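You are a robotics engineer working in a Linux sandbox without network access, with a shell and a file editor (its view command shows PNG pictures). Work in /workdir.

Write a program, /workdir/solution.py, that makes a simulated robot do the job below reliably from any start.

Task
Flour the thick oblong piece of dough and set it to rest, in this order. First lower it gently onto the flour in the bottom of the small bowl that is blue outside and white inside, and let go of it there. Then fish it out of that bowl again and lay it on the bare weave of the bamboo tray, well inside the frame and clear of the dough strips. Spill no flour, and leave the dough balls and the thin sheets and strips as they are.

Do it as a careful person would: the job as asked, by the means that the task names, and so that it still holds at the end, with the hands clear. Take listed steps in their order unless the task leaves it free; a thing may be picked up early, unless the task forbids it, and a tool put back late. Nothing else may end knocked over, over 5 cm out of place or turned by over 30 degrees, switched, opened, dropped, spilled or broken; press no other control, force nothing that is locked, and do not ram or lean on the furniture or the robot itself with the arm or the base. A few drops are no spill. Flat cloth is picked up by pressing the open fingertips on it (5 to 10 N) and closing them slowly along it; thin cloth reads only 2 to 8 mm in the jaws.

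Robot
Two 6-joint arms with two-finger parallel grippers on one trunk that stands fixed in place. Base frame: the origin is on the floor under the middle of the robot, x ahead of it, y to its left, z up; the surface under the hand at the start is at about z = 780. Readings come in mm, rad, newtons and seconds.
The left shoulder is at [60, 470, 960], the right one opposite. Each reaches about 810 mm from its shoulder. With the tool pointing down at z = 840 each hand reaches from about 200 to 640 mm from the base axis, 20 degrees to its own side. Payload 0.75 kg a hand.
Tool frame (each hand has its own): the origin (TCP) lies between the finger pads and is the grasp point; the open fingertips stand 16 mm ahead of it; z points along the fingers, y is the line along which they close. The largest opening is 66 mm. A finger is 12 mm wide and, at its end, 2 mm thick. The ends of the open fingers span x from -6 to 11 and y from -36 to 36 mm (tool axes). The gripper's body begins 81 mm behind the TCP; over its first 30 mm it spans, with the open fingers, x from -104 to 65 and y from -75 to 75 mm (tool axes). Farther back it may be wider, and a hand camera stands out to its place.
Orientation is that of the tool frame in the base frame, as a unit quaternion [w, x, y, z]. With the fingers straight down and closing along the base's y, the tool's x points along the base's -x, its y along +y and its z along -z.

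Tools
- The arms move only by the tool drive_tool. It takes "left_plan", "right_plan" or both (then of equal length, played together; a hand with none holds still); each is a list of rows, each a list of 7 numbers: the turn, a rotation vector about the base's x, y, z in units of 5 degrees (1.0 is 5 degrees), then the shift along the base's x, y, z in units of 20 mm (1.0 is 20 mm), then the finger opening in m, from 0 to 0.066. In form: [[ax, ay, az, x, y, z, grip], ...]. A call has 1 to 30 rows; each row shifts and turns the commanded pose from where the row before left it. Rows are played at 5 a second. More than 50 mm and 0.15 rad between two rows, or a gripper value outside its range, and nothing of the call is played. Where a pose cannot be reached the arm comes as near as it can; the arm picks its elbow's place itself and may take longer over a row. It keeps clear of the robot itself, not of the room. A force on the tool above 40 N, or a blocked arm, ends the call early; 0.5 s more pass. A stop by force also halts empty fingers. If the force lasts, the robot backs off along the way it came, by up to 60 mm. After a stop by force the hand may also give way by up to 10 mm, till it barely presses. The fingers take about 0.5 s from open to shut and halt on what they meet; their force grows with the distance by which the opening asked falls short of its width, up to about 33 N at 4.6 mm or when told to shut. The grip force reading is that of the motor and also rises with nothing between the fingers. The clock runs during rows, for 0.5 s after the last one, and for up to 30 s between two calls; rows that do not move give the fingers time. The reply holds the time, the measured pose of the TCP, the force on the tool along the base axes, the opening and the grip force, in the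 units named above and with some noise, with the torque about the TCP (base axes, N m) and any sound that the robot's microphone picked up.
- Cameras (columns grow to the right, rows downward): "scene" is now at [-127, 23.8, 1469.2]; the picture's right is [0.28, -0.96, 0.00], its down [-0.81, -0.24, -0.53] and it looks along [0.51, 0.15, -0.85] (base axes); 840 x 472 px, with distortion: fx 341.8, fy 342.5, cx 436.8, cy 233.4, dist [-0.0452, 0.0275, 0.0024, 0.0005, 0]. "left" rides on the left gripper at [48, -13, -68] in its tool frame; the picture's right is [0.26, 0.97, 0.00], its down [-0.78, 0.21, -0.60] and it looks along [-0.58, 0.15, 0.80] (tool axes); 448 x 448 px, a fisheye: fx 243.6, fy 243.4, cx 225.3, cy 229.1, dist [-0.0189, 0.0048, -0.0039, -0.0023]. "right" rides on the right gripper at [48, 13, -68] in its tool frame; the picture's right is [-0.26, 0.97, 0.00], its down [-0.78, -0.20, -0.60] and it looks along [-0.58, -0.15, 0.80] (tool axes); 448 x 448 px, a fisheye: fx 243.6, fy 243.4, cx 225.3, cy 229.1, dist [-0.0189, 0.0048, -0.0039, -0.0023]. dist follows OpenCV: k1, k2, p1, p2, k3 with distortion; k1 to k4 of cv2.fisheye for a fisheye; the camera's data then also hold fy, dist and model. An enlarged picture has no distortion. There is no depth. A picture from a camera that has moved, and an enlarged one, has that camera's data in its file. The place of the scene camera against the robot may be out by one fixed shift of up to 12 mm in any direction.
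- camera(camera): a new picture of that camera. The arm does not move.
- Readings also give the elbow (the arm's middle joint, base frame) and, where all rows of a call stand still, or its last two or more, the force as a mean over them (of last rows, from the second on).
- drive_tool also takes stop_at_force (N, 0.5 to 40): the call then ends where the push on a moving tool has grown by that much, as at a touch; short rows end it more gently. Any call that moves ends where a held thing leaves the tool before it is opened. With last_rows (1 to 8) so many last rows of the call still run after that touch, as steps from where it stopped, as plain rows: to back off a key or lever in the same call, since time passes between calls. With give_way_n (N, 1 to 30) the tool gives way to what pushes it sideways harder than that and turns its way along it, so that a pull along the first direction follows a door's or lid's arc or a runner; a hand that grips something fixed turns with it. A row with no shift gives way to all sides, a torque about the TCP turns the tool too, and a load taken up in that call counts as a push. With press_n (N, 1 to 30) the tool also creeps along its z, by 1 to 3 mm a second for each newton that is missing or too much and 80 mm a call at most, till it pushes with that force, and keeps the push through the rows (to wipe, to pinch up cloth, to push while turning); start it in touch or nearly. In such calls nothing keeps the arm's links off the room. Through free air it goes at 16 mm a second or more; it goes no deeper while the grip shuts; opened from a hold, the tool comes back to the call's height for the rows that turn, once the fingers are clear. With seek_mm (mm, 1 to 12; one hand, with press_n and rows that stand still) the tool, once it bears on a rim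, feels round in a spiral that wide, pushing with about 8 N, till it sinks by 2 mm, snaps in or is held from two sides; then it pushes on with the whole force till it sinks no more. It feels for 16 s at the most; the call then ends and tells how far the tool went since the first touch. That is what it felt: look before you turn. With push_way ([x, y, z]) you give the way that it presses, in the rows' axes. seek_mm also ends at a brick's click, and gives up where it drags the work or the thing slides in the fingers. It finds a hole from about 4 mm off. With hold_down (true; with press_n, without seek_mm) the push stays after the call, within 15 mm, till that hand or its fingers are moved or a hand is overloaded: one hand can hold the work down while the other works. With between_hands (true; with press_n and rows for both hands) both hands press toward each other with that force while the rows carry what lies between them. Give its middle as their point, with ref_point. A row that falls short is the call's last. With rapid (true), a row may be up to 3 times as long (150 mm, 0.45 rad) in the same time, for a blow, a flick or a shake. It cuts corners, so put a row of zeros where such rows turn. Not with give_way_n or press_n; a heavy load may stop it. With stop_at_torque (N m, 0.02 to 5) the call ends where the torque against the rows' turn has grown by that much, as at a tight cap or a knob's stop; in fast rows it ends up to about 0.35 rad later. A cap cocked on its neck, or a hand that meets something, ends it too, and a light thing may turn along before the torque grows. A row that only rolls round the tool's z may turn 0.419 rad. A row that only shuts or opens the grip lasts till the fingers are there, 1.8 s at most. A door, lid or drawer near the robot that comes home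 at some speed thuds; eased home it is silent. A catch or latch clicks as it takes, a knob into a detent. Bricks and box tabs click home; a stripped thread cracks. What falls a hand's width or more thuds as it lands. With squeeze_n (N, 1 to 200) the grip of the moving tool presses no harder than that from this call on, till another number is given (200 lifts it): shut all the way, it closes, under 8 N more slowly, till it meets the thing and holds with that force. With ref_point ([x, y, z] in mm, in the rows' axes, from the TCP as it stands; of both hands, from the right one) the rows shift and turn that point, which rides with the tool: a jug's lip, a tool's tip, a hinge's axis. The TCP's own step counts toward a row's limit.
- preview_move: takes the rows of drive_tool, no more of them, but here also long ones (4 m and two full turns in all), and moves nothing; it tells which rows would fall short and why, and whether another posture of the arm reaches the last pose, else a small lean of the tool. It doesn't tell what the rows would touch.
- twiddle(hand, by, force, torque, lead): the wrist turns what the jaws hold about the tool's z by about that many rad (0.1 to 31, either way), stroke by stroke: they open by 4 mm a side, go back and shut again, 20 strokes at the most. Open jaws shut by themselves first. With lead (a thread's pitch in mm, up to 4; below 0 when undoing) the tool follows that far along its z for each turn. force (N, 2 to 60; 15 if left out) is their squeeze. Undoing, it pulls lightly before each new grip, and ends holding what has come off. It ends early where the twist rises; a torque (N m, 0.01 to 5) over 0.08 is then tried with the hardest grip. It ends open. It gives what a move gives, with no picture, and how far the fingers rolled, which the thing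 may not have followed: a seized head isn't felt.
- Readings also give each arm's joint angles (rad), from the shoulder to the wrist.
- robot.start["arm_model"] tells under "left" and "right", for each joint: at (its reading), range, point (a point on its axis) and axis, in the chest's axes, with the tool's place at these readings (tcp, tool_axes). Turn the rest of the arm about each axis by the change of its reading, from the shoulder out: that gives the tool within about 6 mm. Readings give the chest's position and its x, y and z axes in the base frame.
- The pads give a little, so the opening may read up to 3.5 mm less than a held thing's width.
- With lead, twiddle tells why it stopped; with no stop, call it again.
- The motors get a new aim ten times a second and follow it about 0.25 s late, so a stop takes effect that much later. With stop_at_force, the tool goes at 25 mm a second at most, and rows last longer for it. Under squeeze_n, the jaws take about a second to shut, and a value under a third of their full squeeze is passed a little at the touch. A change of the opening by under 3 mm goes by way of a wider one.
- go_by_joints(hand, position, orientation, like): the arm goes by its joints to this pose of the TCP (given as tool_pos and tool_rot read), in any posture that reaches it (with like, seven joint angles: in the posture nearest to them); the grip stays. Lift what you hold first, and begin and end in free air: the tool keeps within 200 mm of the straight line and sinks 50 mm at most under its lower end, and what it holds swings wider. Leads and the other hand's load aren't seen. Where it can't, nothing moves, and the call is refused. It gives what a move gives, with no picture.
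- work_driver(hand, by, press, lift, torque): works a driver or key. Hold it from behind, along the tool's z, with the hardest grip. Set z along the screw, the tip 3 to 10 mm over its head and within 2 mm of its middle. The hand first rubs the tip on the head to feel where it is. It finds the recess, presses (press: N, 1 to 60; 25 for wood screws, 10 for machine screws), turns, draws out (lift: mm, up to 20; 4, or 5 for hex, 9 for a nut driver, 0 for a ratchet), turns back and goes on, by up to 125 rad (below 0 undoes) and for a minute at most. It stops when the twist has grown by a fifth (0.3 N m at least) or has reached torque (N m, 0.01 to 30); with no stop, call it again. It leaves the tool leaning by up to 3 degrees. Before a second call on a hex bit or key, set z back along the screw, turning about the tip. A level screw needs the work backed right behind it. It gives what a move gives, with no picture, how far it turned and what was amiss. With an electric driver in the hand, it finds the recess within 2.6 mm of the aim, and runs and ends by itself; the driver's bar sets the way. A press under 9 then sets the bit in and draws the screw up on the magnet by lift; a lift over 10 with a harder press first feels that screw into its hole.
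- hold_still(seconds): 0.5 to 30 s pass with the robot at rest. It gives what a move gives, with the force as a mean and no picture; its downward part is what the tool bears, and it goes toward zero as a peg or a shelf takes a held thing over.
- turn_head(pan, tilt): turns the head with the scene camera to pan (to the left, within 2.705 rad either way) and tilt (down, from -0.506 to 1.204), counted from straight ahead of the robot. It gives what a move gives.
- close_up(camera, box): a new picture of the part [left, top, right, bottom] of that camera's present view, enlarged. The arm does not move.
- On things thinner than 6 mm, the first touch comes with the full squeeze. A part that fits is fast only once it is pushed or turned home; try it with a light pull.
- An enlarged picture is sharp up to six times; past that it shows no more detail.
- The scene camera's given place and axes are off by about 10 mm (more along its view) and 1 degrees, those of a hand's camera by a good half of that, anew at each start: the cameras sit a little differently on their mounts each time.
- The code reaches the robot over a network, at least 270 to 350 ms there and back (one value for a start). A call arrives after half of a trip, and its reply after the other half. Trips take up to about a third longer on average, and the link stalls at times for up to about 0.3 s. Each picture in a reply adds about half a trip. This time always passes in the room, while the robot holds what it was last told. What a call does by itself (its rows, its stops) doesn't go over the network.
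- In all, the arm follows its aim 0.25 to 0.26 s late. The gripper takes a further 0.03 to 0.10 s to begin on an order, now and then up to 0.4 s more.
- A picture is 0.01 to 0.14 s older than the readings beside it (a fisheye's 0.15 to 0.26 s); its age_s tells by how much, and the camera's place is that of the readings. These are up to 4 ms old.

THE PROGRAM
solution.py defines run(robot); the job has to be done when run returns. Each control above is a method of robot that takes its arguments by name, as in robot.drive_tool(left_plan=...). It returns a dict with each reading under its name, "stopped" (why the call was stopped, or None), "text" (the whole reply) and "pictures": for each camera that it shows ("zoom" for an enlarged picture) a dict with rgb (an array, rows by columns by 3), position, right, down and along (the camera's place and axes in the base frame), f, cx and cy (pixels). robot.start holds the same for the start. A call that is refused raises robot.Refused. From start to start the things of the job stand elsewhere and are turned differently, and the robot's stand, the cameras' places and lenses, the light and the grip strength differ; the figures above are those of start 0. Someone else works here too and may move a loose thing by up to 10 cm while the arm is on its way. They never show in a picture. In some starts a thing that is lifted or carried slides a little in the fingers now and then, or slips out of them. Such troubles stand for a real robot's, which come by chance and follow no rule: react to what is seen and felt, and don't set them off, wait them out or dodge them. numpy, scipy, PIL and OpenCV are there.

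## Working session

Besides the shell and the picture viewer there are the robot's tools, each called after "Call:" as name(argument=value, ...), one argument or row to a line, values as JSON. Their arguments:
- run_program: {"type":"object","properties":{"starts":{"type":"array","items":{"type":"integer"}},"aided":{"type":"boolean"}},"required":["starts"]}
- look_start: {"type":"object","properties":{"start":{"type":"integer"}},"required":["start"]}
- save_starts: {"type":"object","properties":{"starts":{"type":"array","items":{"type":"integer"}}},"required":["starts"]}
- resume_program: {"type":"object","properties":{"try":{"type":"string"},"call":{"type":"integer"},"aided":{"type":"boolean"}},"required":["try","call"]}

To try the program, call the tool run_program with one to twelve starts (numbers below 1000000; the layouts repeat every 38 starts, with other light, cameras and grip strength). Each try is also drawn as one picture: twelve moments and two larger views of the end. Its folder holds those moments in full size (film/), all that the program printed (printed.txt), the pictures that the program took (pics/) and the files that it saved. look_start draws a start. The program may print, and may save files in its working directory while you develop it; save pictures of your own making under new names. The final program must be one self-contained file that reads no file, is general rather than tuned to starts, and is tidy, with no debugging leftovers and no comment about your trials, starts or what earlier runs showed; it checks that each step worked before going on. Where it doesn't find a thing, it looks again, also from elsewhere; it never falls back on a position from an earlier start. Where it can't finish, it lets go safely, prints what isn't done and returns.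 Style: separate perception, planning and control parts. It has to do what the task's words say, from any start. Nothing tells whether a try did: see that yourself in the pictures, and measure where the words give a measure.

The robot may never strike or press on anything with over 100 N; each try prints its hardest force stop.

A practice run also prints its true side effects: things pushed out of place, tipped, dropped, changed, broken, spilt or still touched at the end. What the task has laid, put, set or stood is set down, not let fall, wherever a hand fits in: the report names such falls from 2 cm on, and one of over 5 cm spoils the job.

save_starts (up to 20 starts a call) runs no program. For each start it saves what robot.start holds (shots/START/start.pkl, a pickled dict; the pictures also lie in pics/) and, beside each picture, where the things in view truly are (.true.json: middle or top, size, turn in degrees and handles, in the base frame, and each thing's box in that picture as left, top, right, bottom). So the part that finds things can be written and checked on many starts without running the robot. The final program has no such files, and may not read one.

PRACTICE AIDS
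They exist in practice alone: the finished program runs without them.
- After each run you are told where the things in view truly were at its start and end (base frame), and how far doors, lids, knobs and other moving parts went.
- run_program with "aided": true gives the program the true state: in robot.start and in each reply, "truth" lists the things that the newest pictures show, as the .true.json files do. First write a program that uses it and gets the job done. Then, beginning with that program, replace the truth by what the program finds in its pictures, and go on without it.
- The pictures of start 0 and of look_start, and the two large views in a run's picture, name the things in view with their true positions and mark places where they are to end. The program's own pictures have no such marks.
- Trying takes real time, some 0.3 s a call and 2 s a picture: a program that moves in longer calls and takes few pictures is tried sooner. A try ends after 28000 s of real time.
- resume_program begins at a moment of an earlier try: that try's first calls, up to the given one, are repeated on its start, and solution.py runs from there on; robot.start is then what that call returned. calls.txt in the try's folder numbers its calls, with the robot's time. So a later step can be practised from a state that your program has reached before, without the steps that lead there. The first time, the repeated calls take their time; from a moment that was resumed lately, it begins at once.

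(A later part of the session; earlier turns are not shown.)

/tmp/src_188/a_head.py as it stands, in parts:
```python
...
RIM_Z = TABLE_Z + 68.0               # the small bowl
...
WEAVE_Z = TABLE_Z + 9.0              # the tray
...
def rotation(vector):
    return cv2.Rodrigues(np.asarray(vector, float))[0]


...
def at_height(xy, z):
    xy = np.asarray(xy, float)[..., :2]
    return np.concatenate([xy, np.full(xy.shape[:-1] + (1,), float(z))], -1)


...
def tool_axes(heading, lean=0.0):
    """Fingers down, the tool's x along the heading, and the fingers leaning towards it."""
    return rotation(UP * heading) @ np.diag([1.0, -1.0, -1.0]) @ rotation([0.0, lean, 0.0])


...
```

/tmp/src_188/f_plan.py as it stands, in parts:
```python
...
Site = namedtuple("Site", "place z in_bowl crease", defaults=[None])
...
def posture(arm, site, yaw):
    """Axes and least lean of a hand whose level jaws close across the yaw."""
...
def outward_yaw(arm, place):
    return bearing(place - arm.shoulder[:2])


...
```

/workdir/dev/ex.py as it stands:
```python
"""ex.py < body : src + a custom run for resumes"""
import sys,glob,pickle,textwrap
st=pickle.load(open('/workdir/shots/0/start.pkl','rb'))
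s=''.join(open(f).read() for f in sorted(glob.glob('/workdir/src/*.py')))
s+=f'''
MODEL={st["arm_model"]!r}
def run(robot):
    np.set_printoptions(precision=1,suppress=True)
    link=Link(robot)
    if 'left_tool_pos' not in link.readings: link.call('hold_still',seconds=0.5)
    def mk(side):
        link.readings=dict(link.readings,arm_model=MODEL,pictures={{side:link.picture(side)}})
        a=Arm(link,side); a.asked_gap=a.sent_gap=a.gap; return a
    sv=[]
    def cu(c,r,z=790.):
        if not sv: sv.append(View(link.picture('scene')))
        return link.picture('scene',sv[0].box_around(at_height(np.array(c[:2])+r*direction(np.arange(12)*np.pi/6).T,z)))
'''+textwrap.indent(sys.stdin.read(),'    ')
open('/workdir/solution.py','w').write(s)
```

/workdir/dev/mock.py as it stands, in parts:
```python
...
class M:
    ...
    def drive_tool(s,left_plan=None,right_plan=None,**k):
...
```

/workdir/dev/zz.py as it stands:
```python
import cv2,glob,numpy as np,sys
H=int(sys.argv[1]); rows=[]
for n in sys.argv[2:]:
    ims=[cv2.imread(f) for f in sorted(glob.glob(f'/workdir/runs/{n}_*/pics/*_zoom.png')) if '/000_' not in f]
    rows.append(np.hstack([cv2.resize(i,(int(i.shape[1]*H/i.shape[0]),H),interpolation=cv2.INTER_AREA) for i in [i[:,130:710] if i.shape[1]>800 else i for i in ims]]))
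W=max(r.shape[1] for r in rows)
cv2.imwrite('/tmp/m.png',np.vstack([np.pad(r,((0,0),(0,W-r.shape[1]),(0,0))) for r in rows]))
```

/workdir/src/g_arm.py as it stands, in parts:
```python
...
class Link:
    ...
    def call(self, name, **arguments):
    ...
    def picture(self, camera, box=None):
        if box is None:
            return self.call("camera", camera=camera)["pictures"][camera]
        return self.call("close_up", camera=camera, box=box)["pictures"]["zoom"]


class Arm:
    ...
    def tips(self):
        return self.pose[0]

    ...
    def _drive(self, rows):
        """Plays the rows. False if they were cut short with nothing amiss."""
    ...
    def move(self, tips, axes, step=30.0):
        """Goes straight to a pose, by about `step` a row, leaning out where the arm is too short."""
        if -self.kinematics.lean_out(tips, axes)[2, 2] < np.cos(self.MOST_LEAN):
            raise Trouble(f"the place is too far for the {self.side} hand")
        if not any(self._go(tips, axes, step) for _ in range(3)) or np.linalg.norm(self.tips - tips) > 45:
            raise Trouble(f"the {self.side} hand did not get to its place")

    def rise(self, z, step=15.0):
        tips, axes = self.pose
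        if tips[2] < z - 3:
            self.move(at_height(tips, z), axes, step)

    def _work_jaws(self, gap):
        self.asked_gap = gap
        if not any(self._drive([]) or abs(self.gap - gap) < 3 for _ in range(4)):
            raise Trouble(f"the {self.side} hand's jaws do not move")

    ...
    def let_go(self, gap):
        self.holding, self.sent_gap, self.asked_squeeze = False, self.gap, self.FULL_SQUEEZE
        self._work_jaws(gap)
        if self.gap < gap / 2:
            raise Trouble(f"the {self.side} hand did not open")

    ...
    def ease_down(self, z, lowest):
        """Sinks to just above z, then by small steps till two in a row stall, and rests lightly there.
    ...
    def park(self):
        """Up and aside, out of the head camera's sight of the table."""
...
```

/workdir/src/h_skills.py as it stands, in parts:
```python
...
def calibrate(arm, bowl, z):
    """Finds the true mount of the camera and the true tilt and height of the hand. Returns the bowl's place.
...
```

View /tmp/m.png

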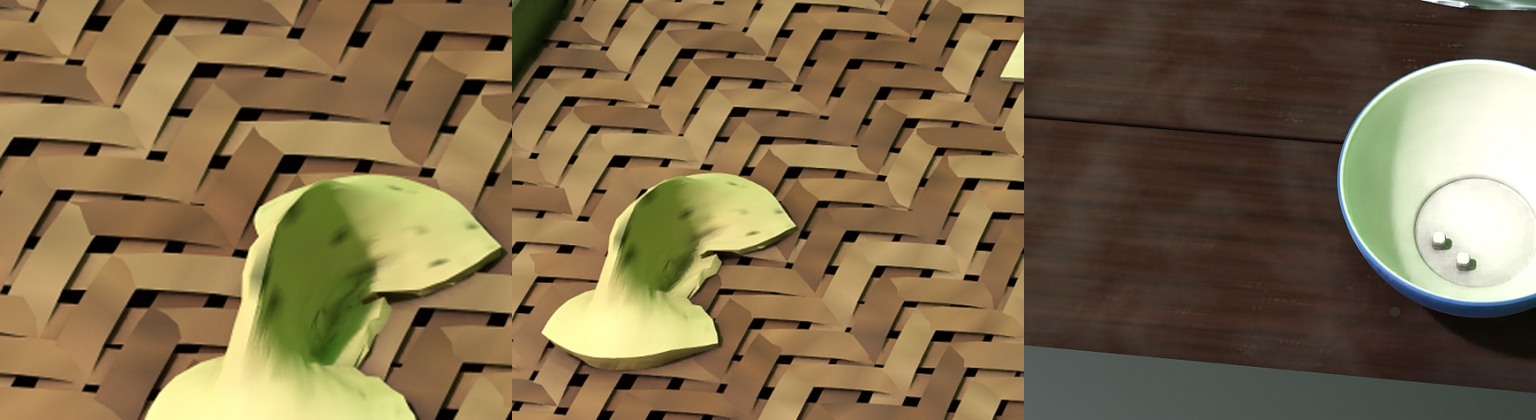

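```bash
cd /workdir; python dev/ex.py <<'E'
a=mk('left')
d=np.array([662.,491.])
site=Site(d,WEAVE_Z,False); ax=posture(a,site,0.)[0]
a.asked_gap=20
a.move(at_height(d+(-70,0),880),ax); a.move(at_height(d+(-70,0),810),ax,10)
a.ease_down(WEAVE_Z,WEAVE_Z-20); z=a.tips[2]+2
link.picture('left',[124,124,324,324])
a.move(at_height(d+(30,0),z),ax,6)
a.rise(900)
a.park(); cu(d,110)
E
```

```text
(no output)
```

Call:
resume_program(
  try="177_start1178",
  call=151,
)

```text
start 1178: the program ran to its end; ended at 289 s after 19 calls; force stops 0; side effects: something was spilt; picture: runs/198_start1178/film.png
truly, at the start (base frame, mm): flattened dough piece middle [427.0, -165.0, 784.0]; cereal bowl middle [283.0, 183.0, 814.0], turned -112.0 degrees; bamboo tray middle [730.0, 472.0, 796.0], turned -90.0 degrees; floury dough bowl middle [608.0, 108.0, 827.0], turned -90.0 degrees; dough lump middle [616.0, 124.0, 827.0]; purple spatula middle [522.0, -246.0, 784.0], turned -151.0 degrees
truly, at the end (base frame, mm): flattened dough piece middle [737.0, 492.0, 798.0]; cereal bowl middle [283.0, 183.0, 814.0], turned -112.0 degrees; bamboo tray middle [748.0, 472.0, 796.0], turned -90.0 degrees; pasta machine crank middle [503.0, -445.0, 871.0], turned to -0.0 degrees (shut 0.0, open 360.0); left fine noodle roller middle [561.0, -585.0, 887.0], turned to 0.0 degrees (shut 0.0, open 360.0); right wide noodle roller middle [562.0, -567.0, 887.0], turned to 0.0 degrees (shut 0.0, open 360.0); right fine noodle roller middle [560.0, -602.0, 887.0], turned to 0.0 degrees (shut 0.0, open 360.0); left wide noodle roller middle [563.0, -550.0, 887.0], turned to 0.0 degrees (shut 0.0, open 360.0); plain roller middle [566.0, -498.0, 880.0], turned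 to -0.0 degrees (shut 0.0, open 360.0); thickness dial middle [668.0, -486.0, 880.0], turned to 45.0 degrees (shut 0.0, open 270.0)
truly, parts that move: pasta machine crank turns from 0 (shut) to 360 (open) degrees: -0 at the start, -0 to -0 on the way, -0 at the end; left fine noodle roller turns from 0 (shut) to 360 (open) degrees: 0 at the start, 0 to 0 on the way, 0 at the end; right wide noodle roller turns from 0 (shut) to 360 (open) degrees: 0 at the start, 0 to 0 on the way, 0 at the end; right fine noodle roller turns from 0 (shut) to 360 (open) degrees: 0 at the start, 0 to 0 on the way, 0 at the end; left wide noodle roller turns from 0 (shut) to 360 (open) degrees: 0 at the start, 0 to 0 on the way, 0 at the end; plain roller turns from 0 (shut) to 360 (open) degrees: -0 at the start, -0 to -0 on the way, -0 at the end; thickness dial turns from 0 (shut) to 270 (open) degrees: 45 at the start, 45 to 45 on the way, 45 at the end
```

```bash
cd /workdir; cp /tmp/final_188.py solution.py; python dev/zz.py 420 198
```

```text
(no output)
```

View /tmp/m.png

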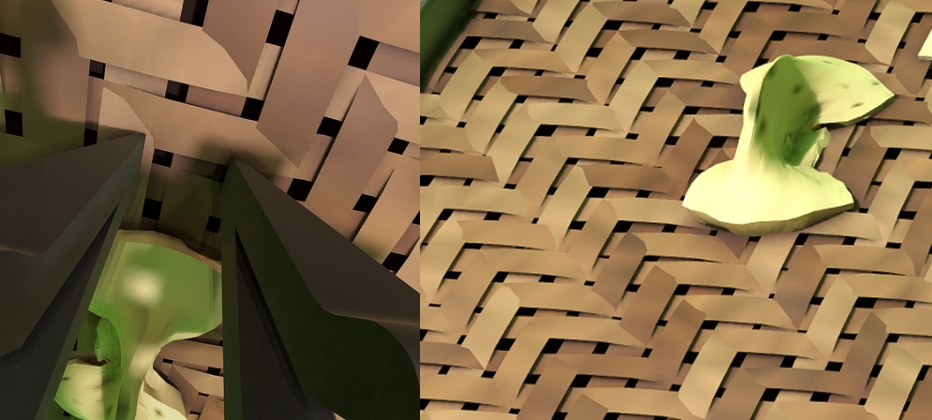

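```bash
cd /workdir; python dev/ex.py <<'E'
a=mk('left')
b=np.array([283.,183.])
ax=tool_axes(np.pi)
a.asked_gap=50
a.move(at_height(b+(0,68),900),ax); a.move(at_height(b+(0,68),828),ax,8)
a._work_jaws(0)
a.move(at_height(b+(0,68),900),ax,8)
a.move(at_height(b+(60,268),900),ax,12)
cu(b,110,780)
a.move(at_height(b+(60,150),990),rotation([1.0,0,0])@ax,12) if 0 else None
a.move(at_height(b+(60,200),980),ax,12)
for i in range(2): robot.drive_tool(left_plan=[[1.0,0,0,0,0,0,0]]*10)
link.call('hold_still',seconds=1.)
cu(b+(60,150),200,780)
E
```

```text
(no output)
```

Call:
resume_program(
  try="177_start1178",
  call=151,
)

```text
start 1178: the program ran to its end; ended at 291 s after 13 calls; force stops 0; side effects: cereal bowl tipped; cereal bowl was pushed out of place; cereal bowl is still touched; something was spilt; picture: runs/199_start1178/film.png
truly, at the start (base frame, mm): flattened dough piece middle [427.0, -165.0, 784.0]; cereal bowl middle [283.0, 183.0, 814.0], turned -112.0 degrees; bamboo tray middle [730.0, 472.0, 796.0], turned -90.0 degrees; floury dough bowl middle [608.0, 108.0, 827.0], turned -90.0 degrees; dough lump middle [616.0, 124.0, 827.0]; purple spatula middle [522.0, -246.0, 784.0], turned -151.0 degrees
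truly, at the end (base frame, mm): flattened dough piece middle [662.0, 491.0, 799.0]; cereal bowl middle [340.0, 440.0, 963.0], turned 143.0 degrees; bamboo tray middle [730.0, 472.0, 796.0], turned -90.0 degrees; pasta machine crank middle [503.0, -445.0, 871.0], turned to -0.0 degrees (shut 0.0, open 360.0); left fine noodle roller middle [561.0, -585.0, 887.0], turned to 0.0 degrees (shut 0.0, open 360.0); right wide noodle roller middle [562.0, -567.0, 887.0], turned to 0.0 degrees (shut 0.0, open 360.0); right fine noodle roller middle [560.0, -602.0, 887.0], turned to 0.0 degrees (shut 0.0, open 360.0); left wide noodle roller middle [563.0, -550.0, 887.0], turned to 0.0 degrees (shut 0.0, open 360.0); plain roller middle [566.0, -498.0, 880.0], turned to -0.0 degrees (shut 0.0, open 360.0); thickness dial middle [668.0, -486.0, 880.0], turned to 45.0 degrees (shut 0.0, open 270.0); dough lump middle [616.0, 124.0, 827.0]; floury dough bowl middle [608.0, 108.0, 827.0], turned -90.0 degrees
truly, parts that move: pasta machine crank turns from 0 (shut) to 360 (open) degrees: -0 at the start, -0 to -0 on the way, -0 at the end; left fine noodle roller turns from 0 (shut) to 360 (open) degrees: 0 at the start, 0 to 0 on the way, 0 at the end; right wide noodle roller turns from 0 (shut) to 360 (open) degrees: 0 at the start, 0 to 0 on the way, 0 at the end; right fine noodle roller turns from 0 (shut) to 360 (open) degrees: 0 at the start, 0 to 0 on the way, 0 at the end; left wide noodle roller turns from 0 (shut) to 360 (open) degrees: 0 at the start, 0 to 0 on the way, 0 at the end; plain roller turns from 0 (shut) to 360 (open) degrees: -0 at the start, -0 to -0 on the way, -0 at the end; thickness dial turns from 0 (shut) to 270 (open) degrees: 45 at the start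, 45 to 45 on the way, 45 at the end
```

```bash
cd /workdir; python dev/ex.py <<'E'
link.call('turn_head',pan=0.1,tilt=0.85)
a=mk('right')
b=calibrate(a,np.array([301.,7.]),RIM_Z)
ax=posture(a,Site(b,785.,True),outward_yaw(a,b))[0]
a.asked_gap=20
a.move(at_height(b,860),ax); a.move(at_height(b,805),ax,8)
a.ease_down(792,770); print(a.tips)
a.rise(900); a.park(); cu(b,45)
a.move(at_height(b,880),ax); a.move(at_height(b,805),ax,8)
a.ease_down(792,770); print(a.tips)
a.asked_squeeze=3; a.asked_gap=2; a._drive([]); print(a.gap)
a.rise(880,8); link.picture('right',[124,124,324,324])
a.move(at_height(b+(0,-130),880),ax); a.move(at_height(b+(0,-130),795),ax,10); a.let_go(30); a.park(); cu(b,45); cu(b+(0,-130),80)
E
```

```text
(no output)
```

Call:
resume_program(
  try="193_start1198",
  call=2,
)

```text
start 1198: the program ran to its end; ended at 92 s after 47 calls; force stops 0; side effects: none; picture: runs/200_start1198/film.png
truly, at the start (base frame, mm): flattened dough piece middle [427.0, -215.0, 784.0]; cereal bowl middle [301.0, 7.0, 814.0], turned -88.0 degrees; bamboo tray middle [745.0, 433.0, 796.0], turned 95.0 degrees; purple spatula middle [522.0, -296.0, 784.0], turned -151.0 degrees; floury dough bowl middle [608.0, 58.0, 827.0], turned -90.0 degrees; dough lump middle [616.0, 74.0, 827.0]; pasta machine crank middle [503.0, -495.0, 871.0], turned to -0.0 degrees (shut 0.0, open 360.0); rested dough strip middle [610.0, 448.0, 791.0], its own corners [[690.0, 439.0, 790.0], [688.0, 466.0, 791.0], [530.0, 456.0, 791.0], [532.0, 430.0, 791.0]], 100% lying open
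truly, at the end (base frame, mm): flattened dough piece middle [427.0, -215.0, 784.0]; cereal bowl middle [301.0, 7.0, 814.0], turned -88.0 degrees; bamboo tray middle [745.0, 433.0, 796.0], turned 95.0 degrees; pasta machine crank middle [503.0, -495.0, 871.0], turned to -0.0 degrees (shut 0.0, open 360.0); left wide noodle roller middle [563.0, -599.0, 887.0], turned to 0.0 degrees (shut 0.0, open 360.0); right wide noodle roller middle [562.0, -616.0, 887.0], turned to 0.0 degrees (shut 0.0, open 360.0); plain roller middle [566.0, -548.0, 880.0], turned to -0.0 degrees (shut 0.0, open 360.0); left fine noodle roller middle [561.0, -635.0, 887.0], turned to 0.0 degrees (shut 0.0, open 360.0); right fine noodle roller middle [560.0, -652.0, 887.0], turned to 0.0 degrees (shut 0.0, open 360.0); rested dough strip middle [599.0, 524.0, 791.0], its own corners [[675.0, 516.0, 790.0], [672.0, 542.0, 790.0], [524.0, 530.0, 790.0], [527.0, 505.0, 790.0]], 100% lying open; rested dough strip middle [607.0, 562.0, 791.0], its own corners [[691.0, 551.0, 791.0], [689.0, 580.0, 791.0], [523.0, 573.0, 790.0], [525.0, 544.0, 791.0]], 100% lying open; thickness dial middle [668.0, -536.0, 880.0], turned to 45.0 degrees (shut 0.0, open 270.0); rested dough strip middle [618.0, 487.0, 791.0], its own corners [[707.0, 480.0, 790.0], [704.0, 511.0, 791.0], [528.0, 493.0, 791.0], [531.0, 462.0, 791.0]], 100% lying open; rested dough strip middle [610.0, 448.0, 791.0], its own corners [[690.0, 439.0, 790.0], [688.0, 466.0, 791.0], [530.0, 456.0, 791.0], [532.0, 430.0, 791.0]], 100% lying open
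truly, parts that move: pasta machine crank turns from 0 (shut) to 360 (open) degrees: -0 at the start, -0 to -0 on the way, -0 at the end; right wide noodle roller turns from 0 (shut) to 360 (open) degrees: 0 at the start, 0 to 0 on the way, 0 at the end; plain roller turns from 0 (shut) to 360 (open) degrees: -0 at the start, -0 to -0 on the way, -0 at the end; left wide noodle roller turns from 0 (shut) to 360 (open) degrees: 0 at the start, 0 to 0 on the way, 0 at the end; left fine noodle roller turns from 0 (shut) to 360 (open) degrees: 0 at the start, 0 to 0 on the way, 0 at the end; right fine noodle roller turns from 0 (shut) to 360 (open) degrees: 0 at the start, 0 to 0 on the way, 0 at the end; thickness dial turns from 0 (shut) to 270 (open) degrees: 45 at the start, 45 to 45 on the way, 45 at the end
[301.6   8.2 788.2]
[303.3   9.  788.3]
2.2
```

```bash
cd /workdir; cp /tmp/final_188.py solution.py; python dev/zz.py 330 199 200
```

```text
(no output)
```

View /tmp/m.png

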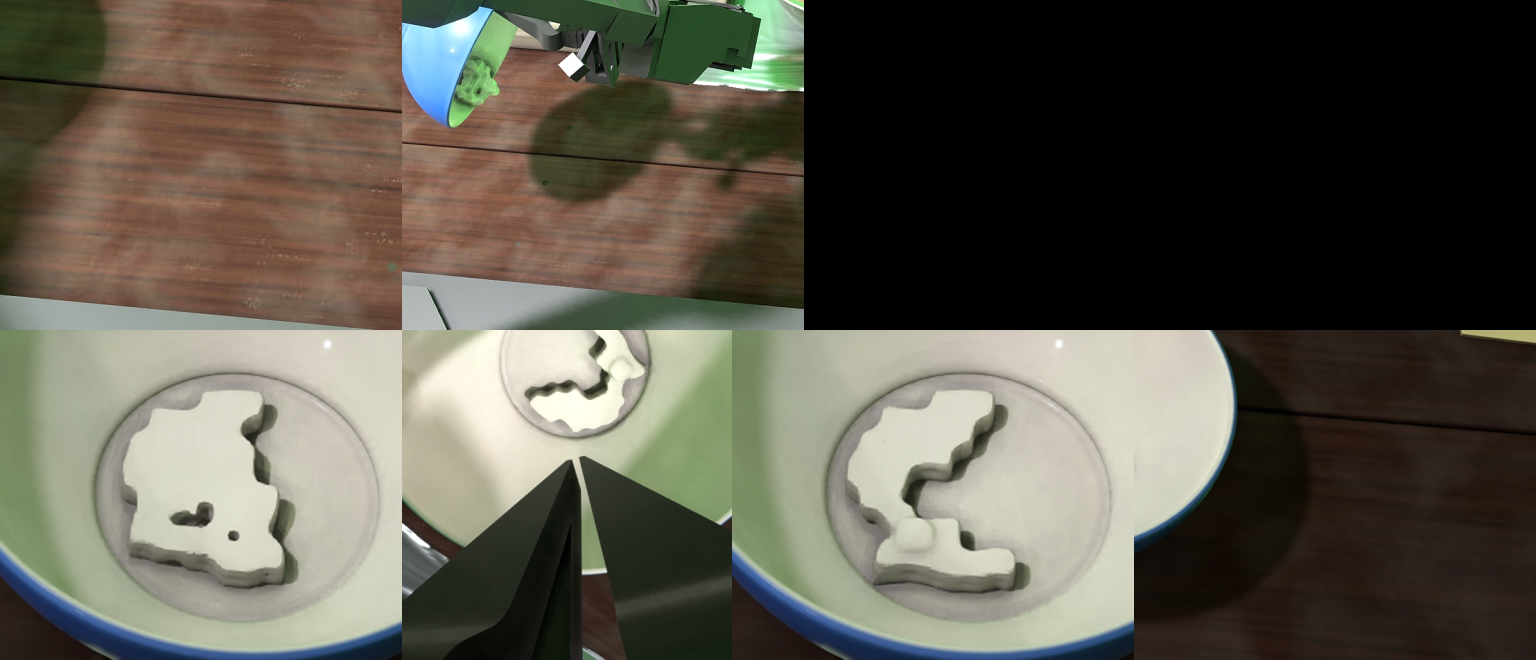

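```bash
cd /workdir; python dev/ex.py <<'E'
a=mk('left')
b=np.array([283.,183.])
ax=tool_axes(np.pi)
a.asked_gap=50
a.move(at_height(b+(0,68),900),ax); a.move(at_height(b+(0,68),828),ax,8)
a._work_jaws(0)
a.move(at_height(b+(0,68),900),ax,8)
a.move(at_height(b+(60,200),980),ax,12)
robot.drive_tool(left_plan=[[0,-1.0,0,0,0,0,0]]*12)
r=link.call('hold_still',seconds=1.)
p=a.tips; cu(p+(0,-68,0),90,p[2])
robot.drive_tool(left_plan=[[0,1.0,0,0,0,0,0]]*12)
a.move(at_height(b+(0,68),900),ax,12); a.move(at_height(b+(0,68),828),ax,6); a.let_go(40); a.park(); cu(b,45)
E
```

```text
(no output)
```

Call:
resume_program(
  try="177_start1178",
  call=151,
)

```text
start 1178: the program ran to its end; ended at 302 s after 17 calls; force stops 0; side effects: cereal bowl was pushed out of place; cereal bowl is still touched; something was spilt; picture: runs/201_start1178/film.png
truly, at the start (base frame, mm): flattened dough piece middle [427.0, -165.0, 784.0]; cereal bowl middle [283.0, 183.0, 814.0], turned -112.0 degrees; bamboo tray middle [730.0, 472.0, 796.0], turned -90.0 degrees; floury dough bowl middle [608.0, 108.0, 827.0], turned -90.0 degrees; dough lump middle [616.0, 124.0, 827.0]; purple spatula middle [522.0, -246.0, 784.0], turned -151.0 degrees
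truly, at the end (base frame, mm): flattened dough piece middle [662.0, 491.0, 799.0]; cereal bowl middle [223.0, 198.0, 827.0], turned -132.0 degrees; bamboo tray middle [730.0, 472.0, 796.0], turned -90.0 degrees; pasta machine crank middle [503.0, -445.0, 871.0], turned to -0.0 degrees (shut 0.0, open 360.0); left fine noodle roller middle [561.0, -585.0, 887.0], turned to 0.0 degrees (shut 0.0, open 360.0); right wide noodle roller middle [562.0, -567.0, 887.0], turned to 0.0 degrees (shut 0.0, open 360.0); right fine noodle roller middle [560.0, -602.0, 887.0], turned to 0.0 degrees (shut 0.0, open 360.0); left wide noodle roller middle [563.0, -550.0, 887.0], turned to 0.0 degrees (shut 0.0, open 360.0); plain roller middle [566.0, -498.0, 880.0], turned to -0.0 degrees (shut 0.0, open 360.0); thickness dial middle [668.0, -486.0, 880.0], turned to 45.0 degrees (shut 0.0, open 270.0)
truly, parts that move: pasta machine crank turns from 0 (shut) to 360 (open) degrees: -0 at the start, -0 to -0 on the way, -0 at the end; left fine noodle roller turns from 0 (shut) to 360 (open) degrees: 0 at the start, 0 to 0 on the way, 0 at the end; right wide noodle roller turns from 0 (shut) to 360 (open) degrees: 0 at the start, 0 to 0 on the way, 0 at the end; right fine noodle roller turns from 0 (shut) to 360 (open) degrees: 0 at the start, 0 to 0 on the way, 0 at the end; left wide noodle roller turns from 0 (shut) to 360 (open) degrees: 0 at the start, 0 to 0 on the way, 0 at the end; plain roller turns from 0 (shut) to 360 (open) degrees: -0 at the start, -0 to -0 on the way, -0 at the end; thickness dial turns from 0 (shut) to 270 (open) degrees: 45 at the start, 45 to 45 on the way, 45 at the end
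```

```bash
cd /workdir; cp /tmp/final_188.py solution.py; python dev/zz.py 400 201; python - <<'E'
import cv2,glob,numpy as np
m=cv2.imread('/tmp/m.png'); i=cv2.imread(sorted(glob.glob('/workdir/runs/199_*/pics/*_zoom.png'))[-1])[0:200,100:320]
cv2.imwrite('/tmp/m.png',np.hstack([cv2.resize(i,(440,400),interpolation=cv2.INTER_CUBIC),m]))
E
```

```text
(no output)
```

View /tmp/m.png

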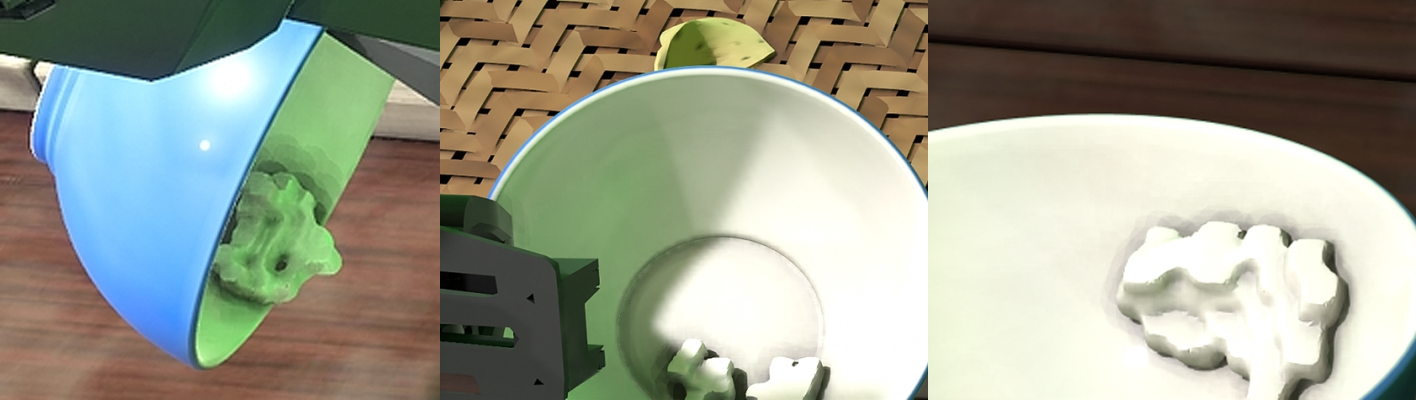

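```bash
cd /workdir; python dev/ex.py <<'E'
a=mk('left')
b=np.array([301.,7.])
ax=tool_axes(np.pi)
a.asked_gap=50
a.move(at_height(b+(0,68),900),ax); a.move(at_height(b+(0,68),828),ax,8)
a._work_jaws(0)
a.move(at_height(b+(0,68),900),ax,8)
a.move(at_height(b+(40,250),940),ax,12)
for k in (1,-1):
    robot.drive_tool(left_plan=[[k,0,0,0,0,0,0]]*12)
    link.call('hold_still',seconds=1.)
    robot.drive_tool(left_plan=[[-k,0,0,0,0,0,0]]*12)
    link.call('hold_still',seconds=1.)
    p=a.tips; cu(p+(0,-55,0),80,p[2]-30)
E
```

```text
(no output)
```

Call:
resume_program(
  try="193_start1198",
  call=119,
)

```text
start 1198: the program ran to its end; ended at 265 s after 17 calls; force stops 0; side effects: cereal bowl was pushed out of place; cereal bowl is still touched; picture: runs/202_start1198/film.png
truly, at the start (base frame, mm): flattened dough piece middle [427.0, -215.0, 784.0]; cereal bowl middle [301.0, 7.0, 814.0], turned -88.0 degrees; bamboo tray middle [745.0, 433.0, 796.0], turned 95.0 degrees; purple spatula middle [522.0, -296.0, 784.0], turned -151.0 degrees; floury dough bowl middle [608.0, 58.0, 827.0], turned -90.0 degrees; dough lump middle [616.0, 74.0, 827.0]; pasta machine crank middle [503.0, -495.0, 871.0], turned to -0.0 degrees (shut 0.0, open 360.0); rested dough strip middle [610.0, 448.0, 791.0], its own corners [[690.0, 439.0, 790.0], [688.0, 466.0, 791.0], [530.0, 456.0, 791.0], [532.0, 430.0, 791.0]], 100% lying open
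truly, at the end (base frame, mm): flattened dough piece middle [645.0, 345.0, 796.0]; cereal bowl middle [329.0, 194.0, 924.0], turned -99.0 degrees; bamboo tray middle [745.0, 433.0, 796.0], turned 95.0 degrees; pasta machine crank middle [503.0, -495.0, 871.0], turned to -0.0 degrees (shut 0.0, open 360.0); left wide noodle roller middle [563.0, -599.0, 887.0], turned to 0.0 degrees (shut 0.0, open 360.0); right wide noodle roller middle [562.0, -616.0, 887.0], turned to 0.0 degrees (shut 0.0, open 360.0); plain roller middle [566.0, -548.0, 880.0], turned to -0.0 degrees (shut 0.0, open 360.0); left fine noodle roller middle [561.0, -635.0, 887.0], turned to 0.0 degrees (shut 0.0, open 360.0); right fine noodle roller middle [560.0, -652.0, 887.0], turned to 0.0 degrees (shut 0.0, open 360.0); dough lump middle [616.0, 74.0, 827.0]; floury dough bowl middle [608.0, 58.0, 827.0], turned -90.0 degrees; rested dough strip middle [618.0, 487.0, 791.0], its own corners [[707.0, 480.0, 790.0], [704.0, 511.0, 791.0], [528.0, 493.0, 791.0], [531.0, 462.0, 791.0]], 100% lying open; thickness dial middle [668.0, -536.0, 880.0], turned to 45.0 degrees (shut 0.0, open 270.0); rested dough strip middle [599.0, 524.0, 791.0], its own corners [[675.0, 516.0, 790.0], [672.0, 542.0, 790.0], [524.0, 530.0, 790.0], [527.0, 505.0, 790.0]], 100% lying open; rested dough strip middle [607.0, 562.0, 791.0], its own corners [[691.0, 551.0, 791.0], [689.0, 580.0, 791.0], [523.0, 573.0, 790.0], [525.0, 544.0, 791.0]], 100% lying open
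truly, parts that move: pasta machine crank turns from 0 (shut) to 360 (open) degrees: -0 at the start, -0 to -0 on the way, -0 at the end; left wide noodle roller turns from 0 (shut) to 360 (open) degrees: 0 at the start, 0 to 0 on the way, 0 at the end; right wide noodle roller turns from 0 (shut) to 360 (open) degrees: 0 at the start, 0 to 0 on the way, 0 at the end; plain roller turns from 0 (shut) to 360 (open) degrees: -0 at the start, -0 to -0 on the way, -0 at the end; left fine noodle roller turns from 0 (shut) to 360 (open) degrees: 0 at the start, 0 to 0 on the way, 0 at the end; right fine noodle roller turns from 0 (shut) to 360 (open) degrees: 0 at the start, 0 to 0 on the way, 0 at the end; thickness dial turns from 0 (shut) to 270 (open) degrees: 45 at the start, 45 to 45 on the way, 45 at the end
```

```bash
cd /workdir; cp /tmp/final_188.py solution.py; python dev/zz.py 440 202
```

```text
(no output)
```

View /tmp/m.png

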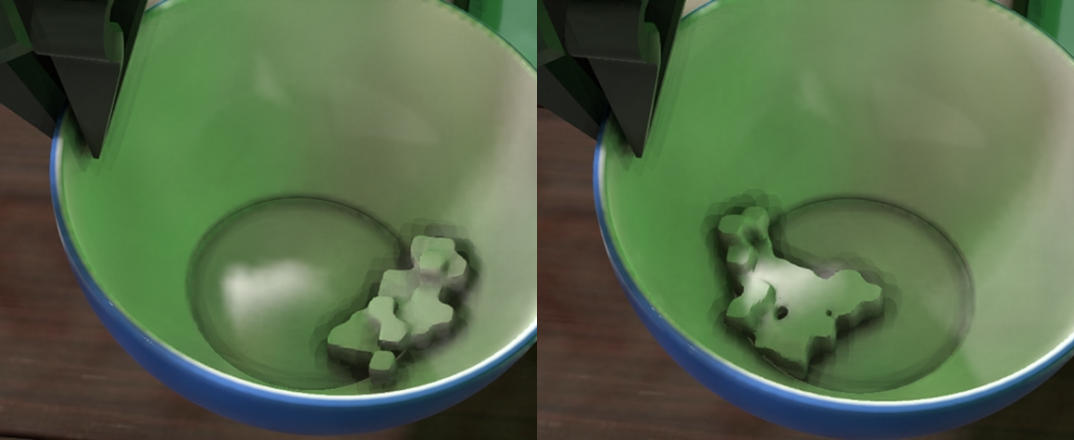

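```bash
cd /workdir; cat src/*.py | cmp - solution.py && cmp solution.py runs/193_start1198/solution.py && echo "same file"
```

```text
same file
```

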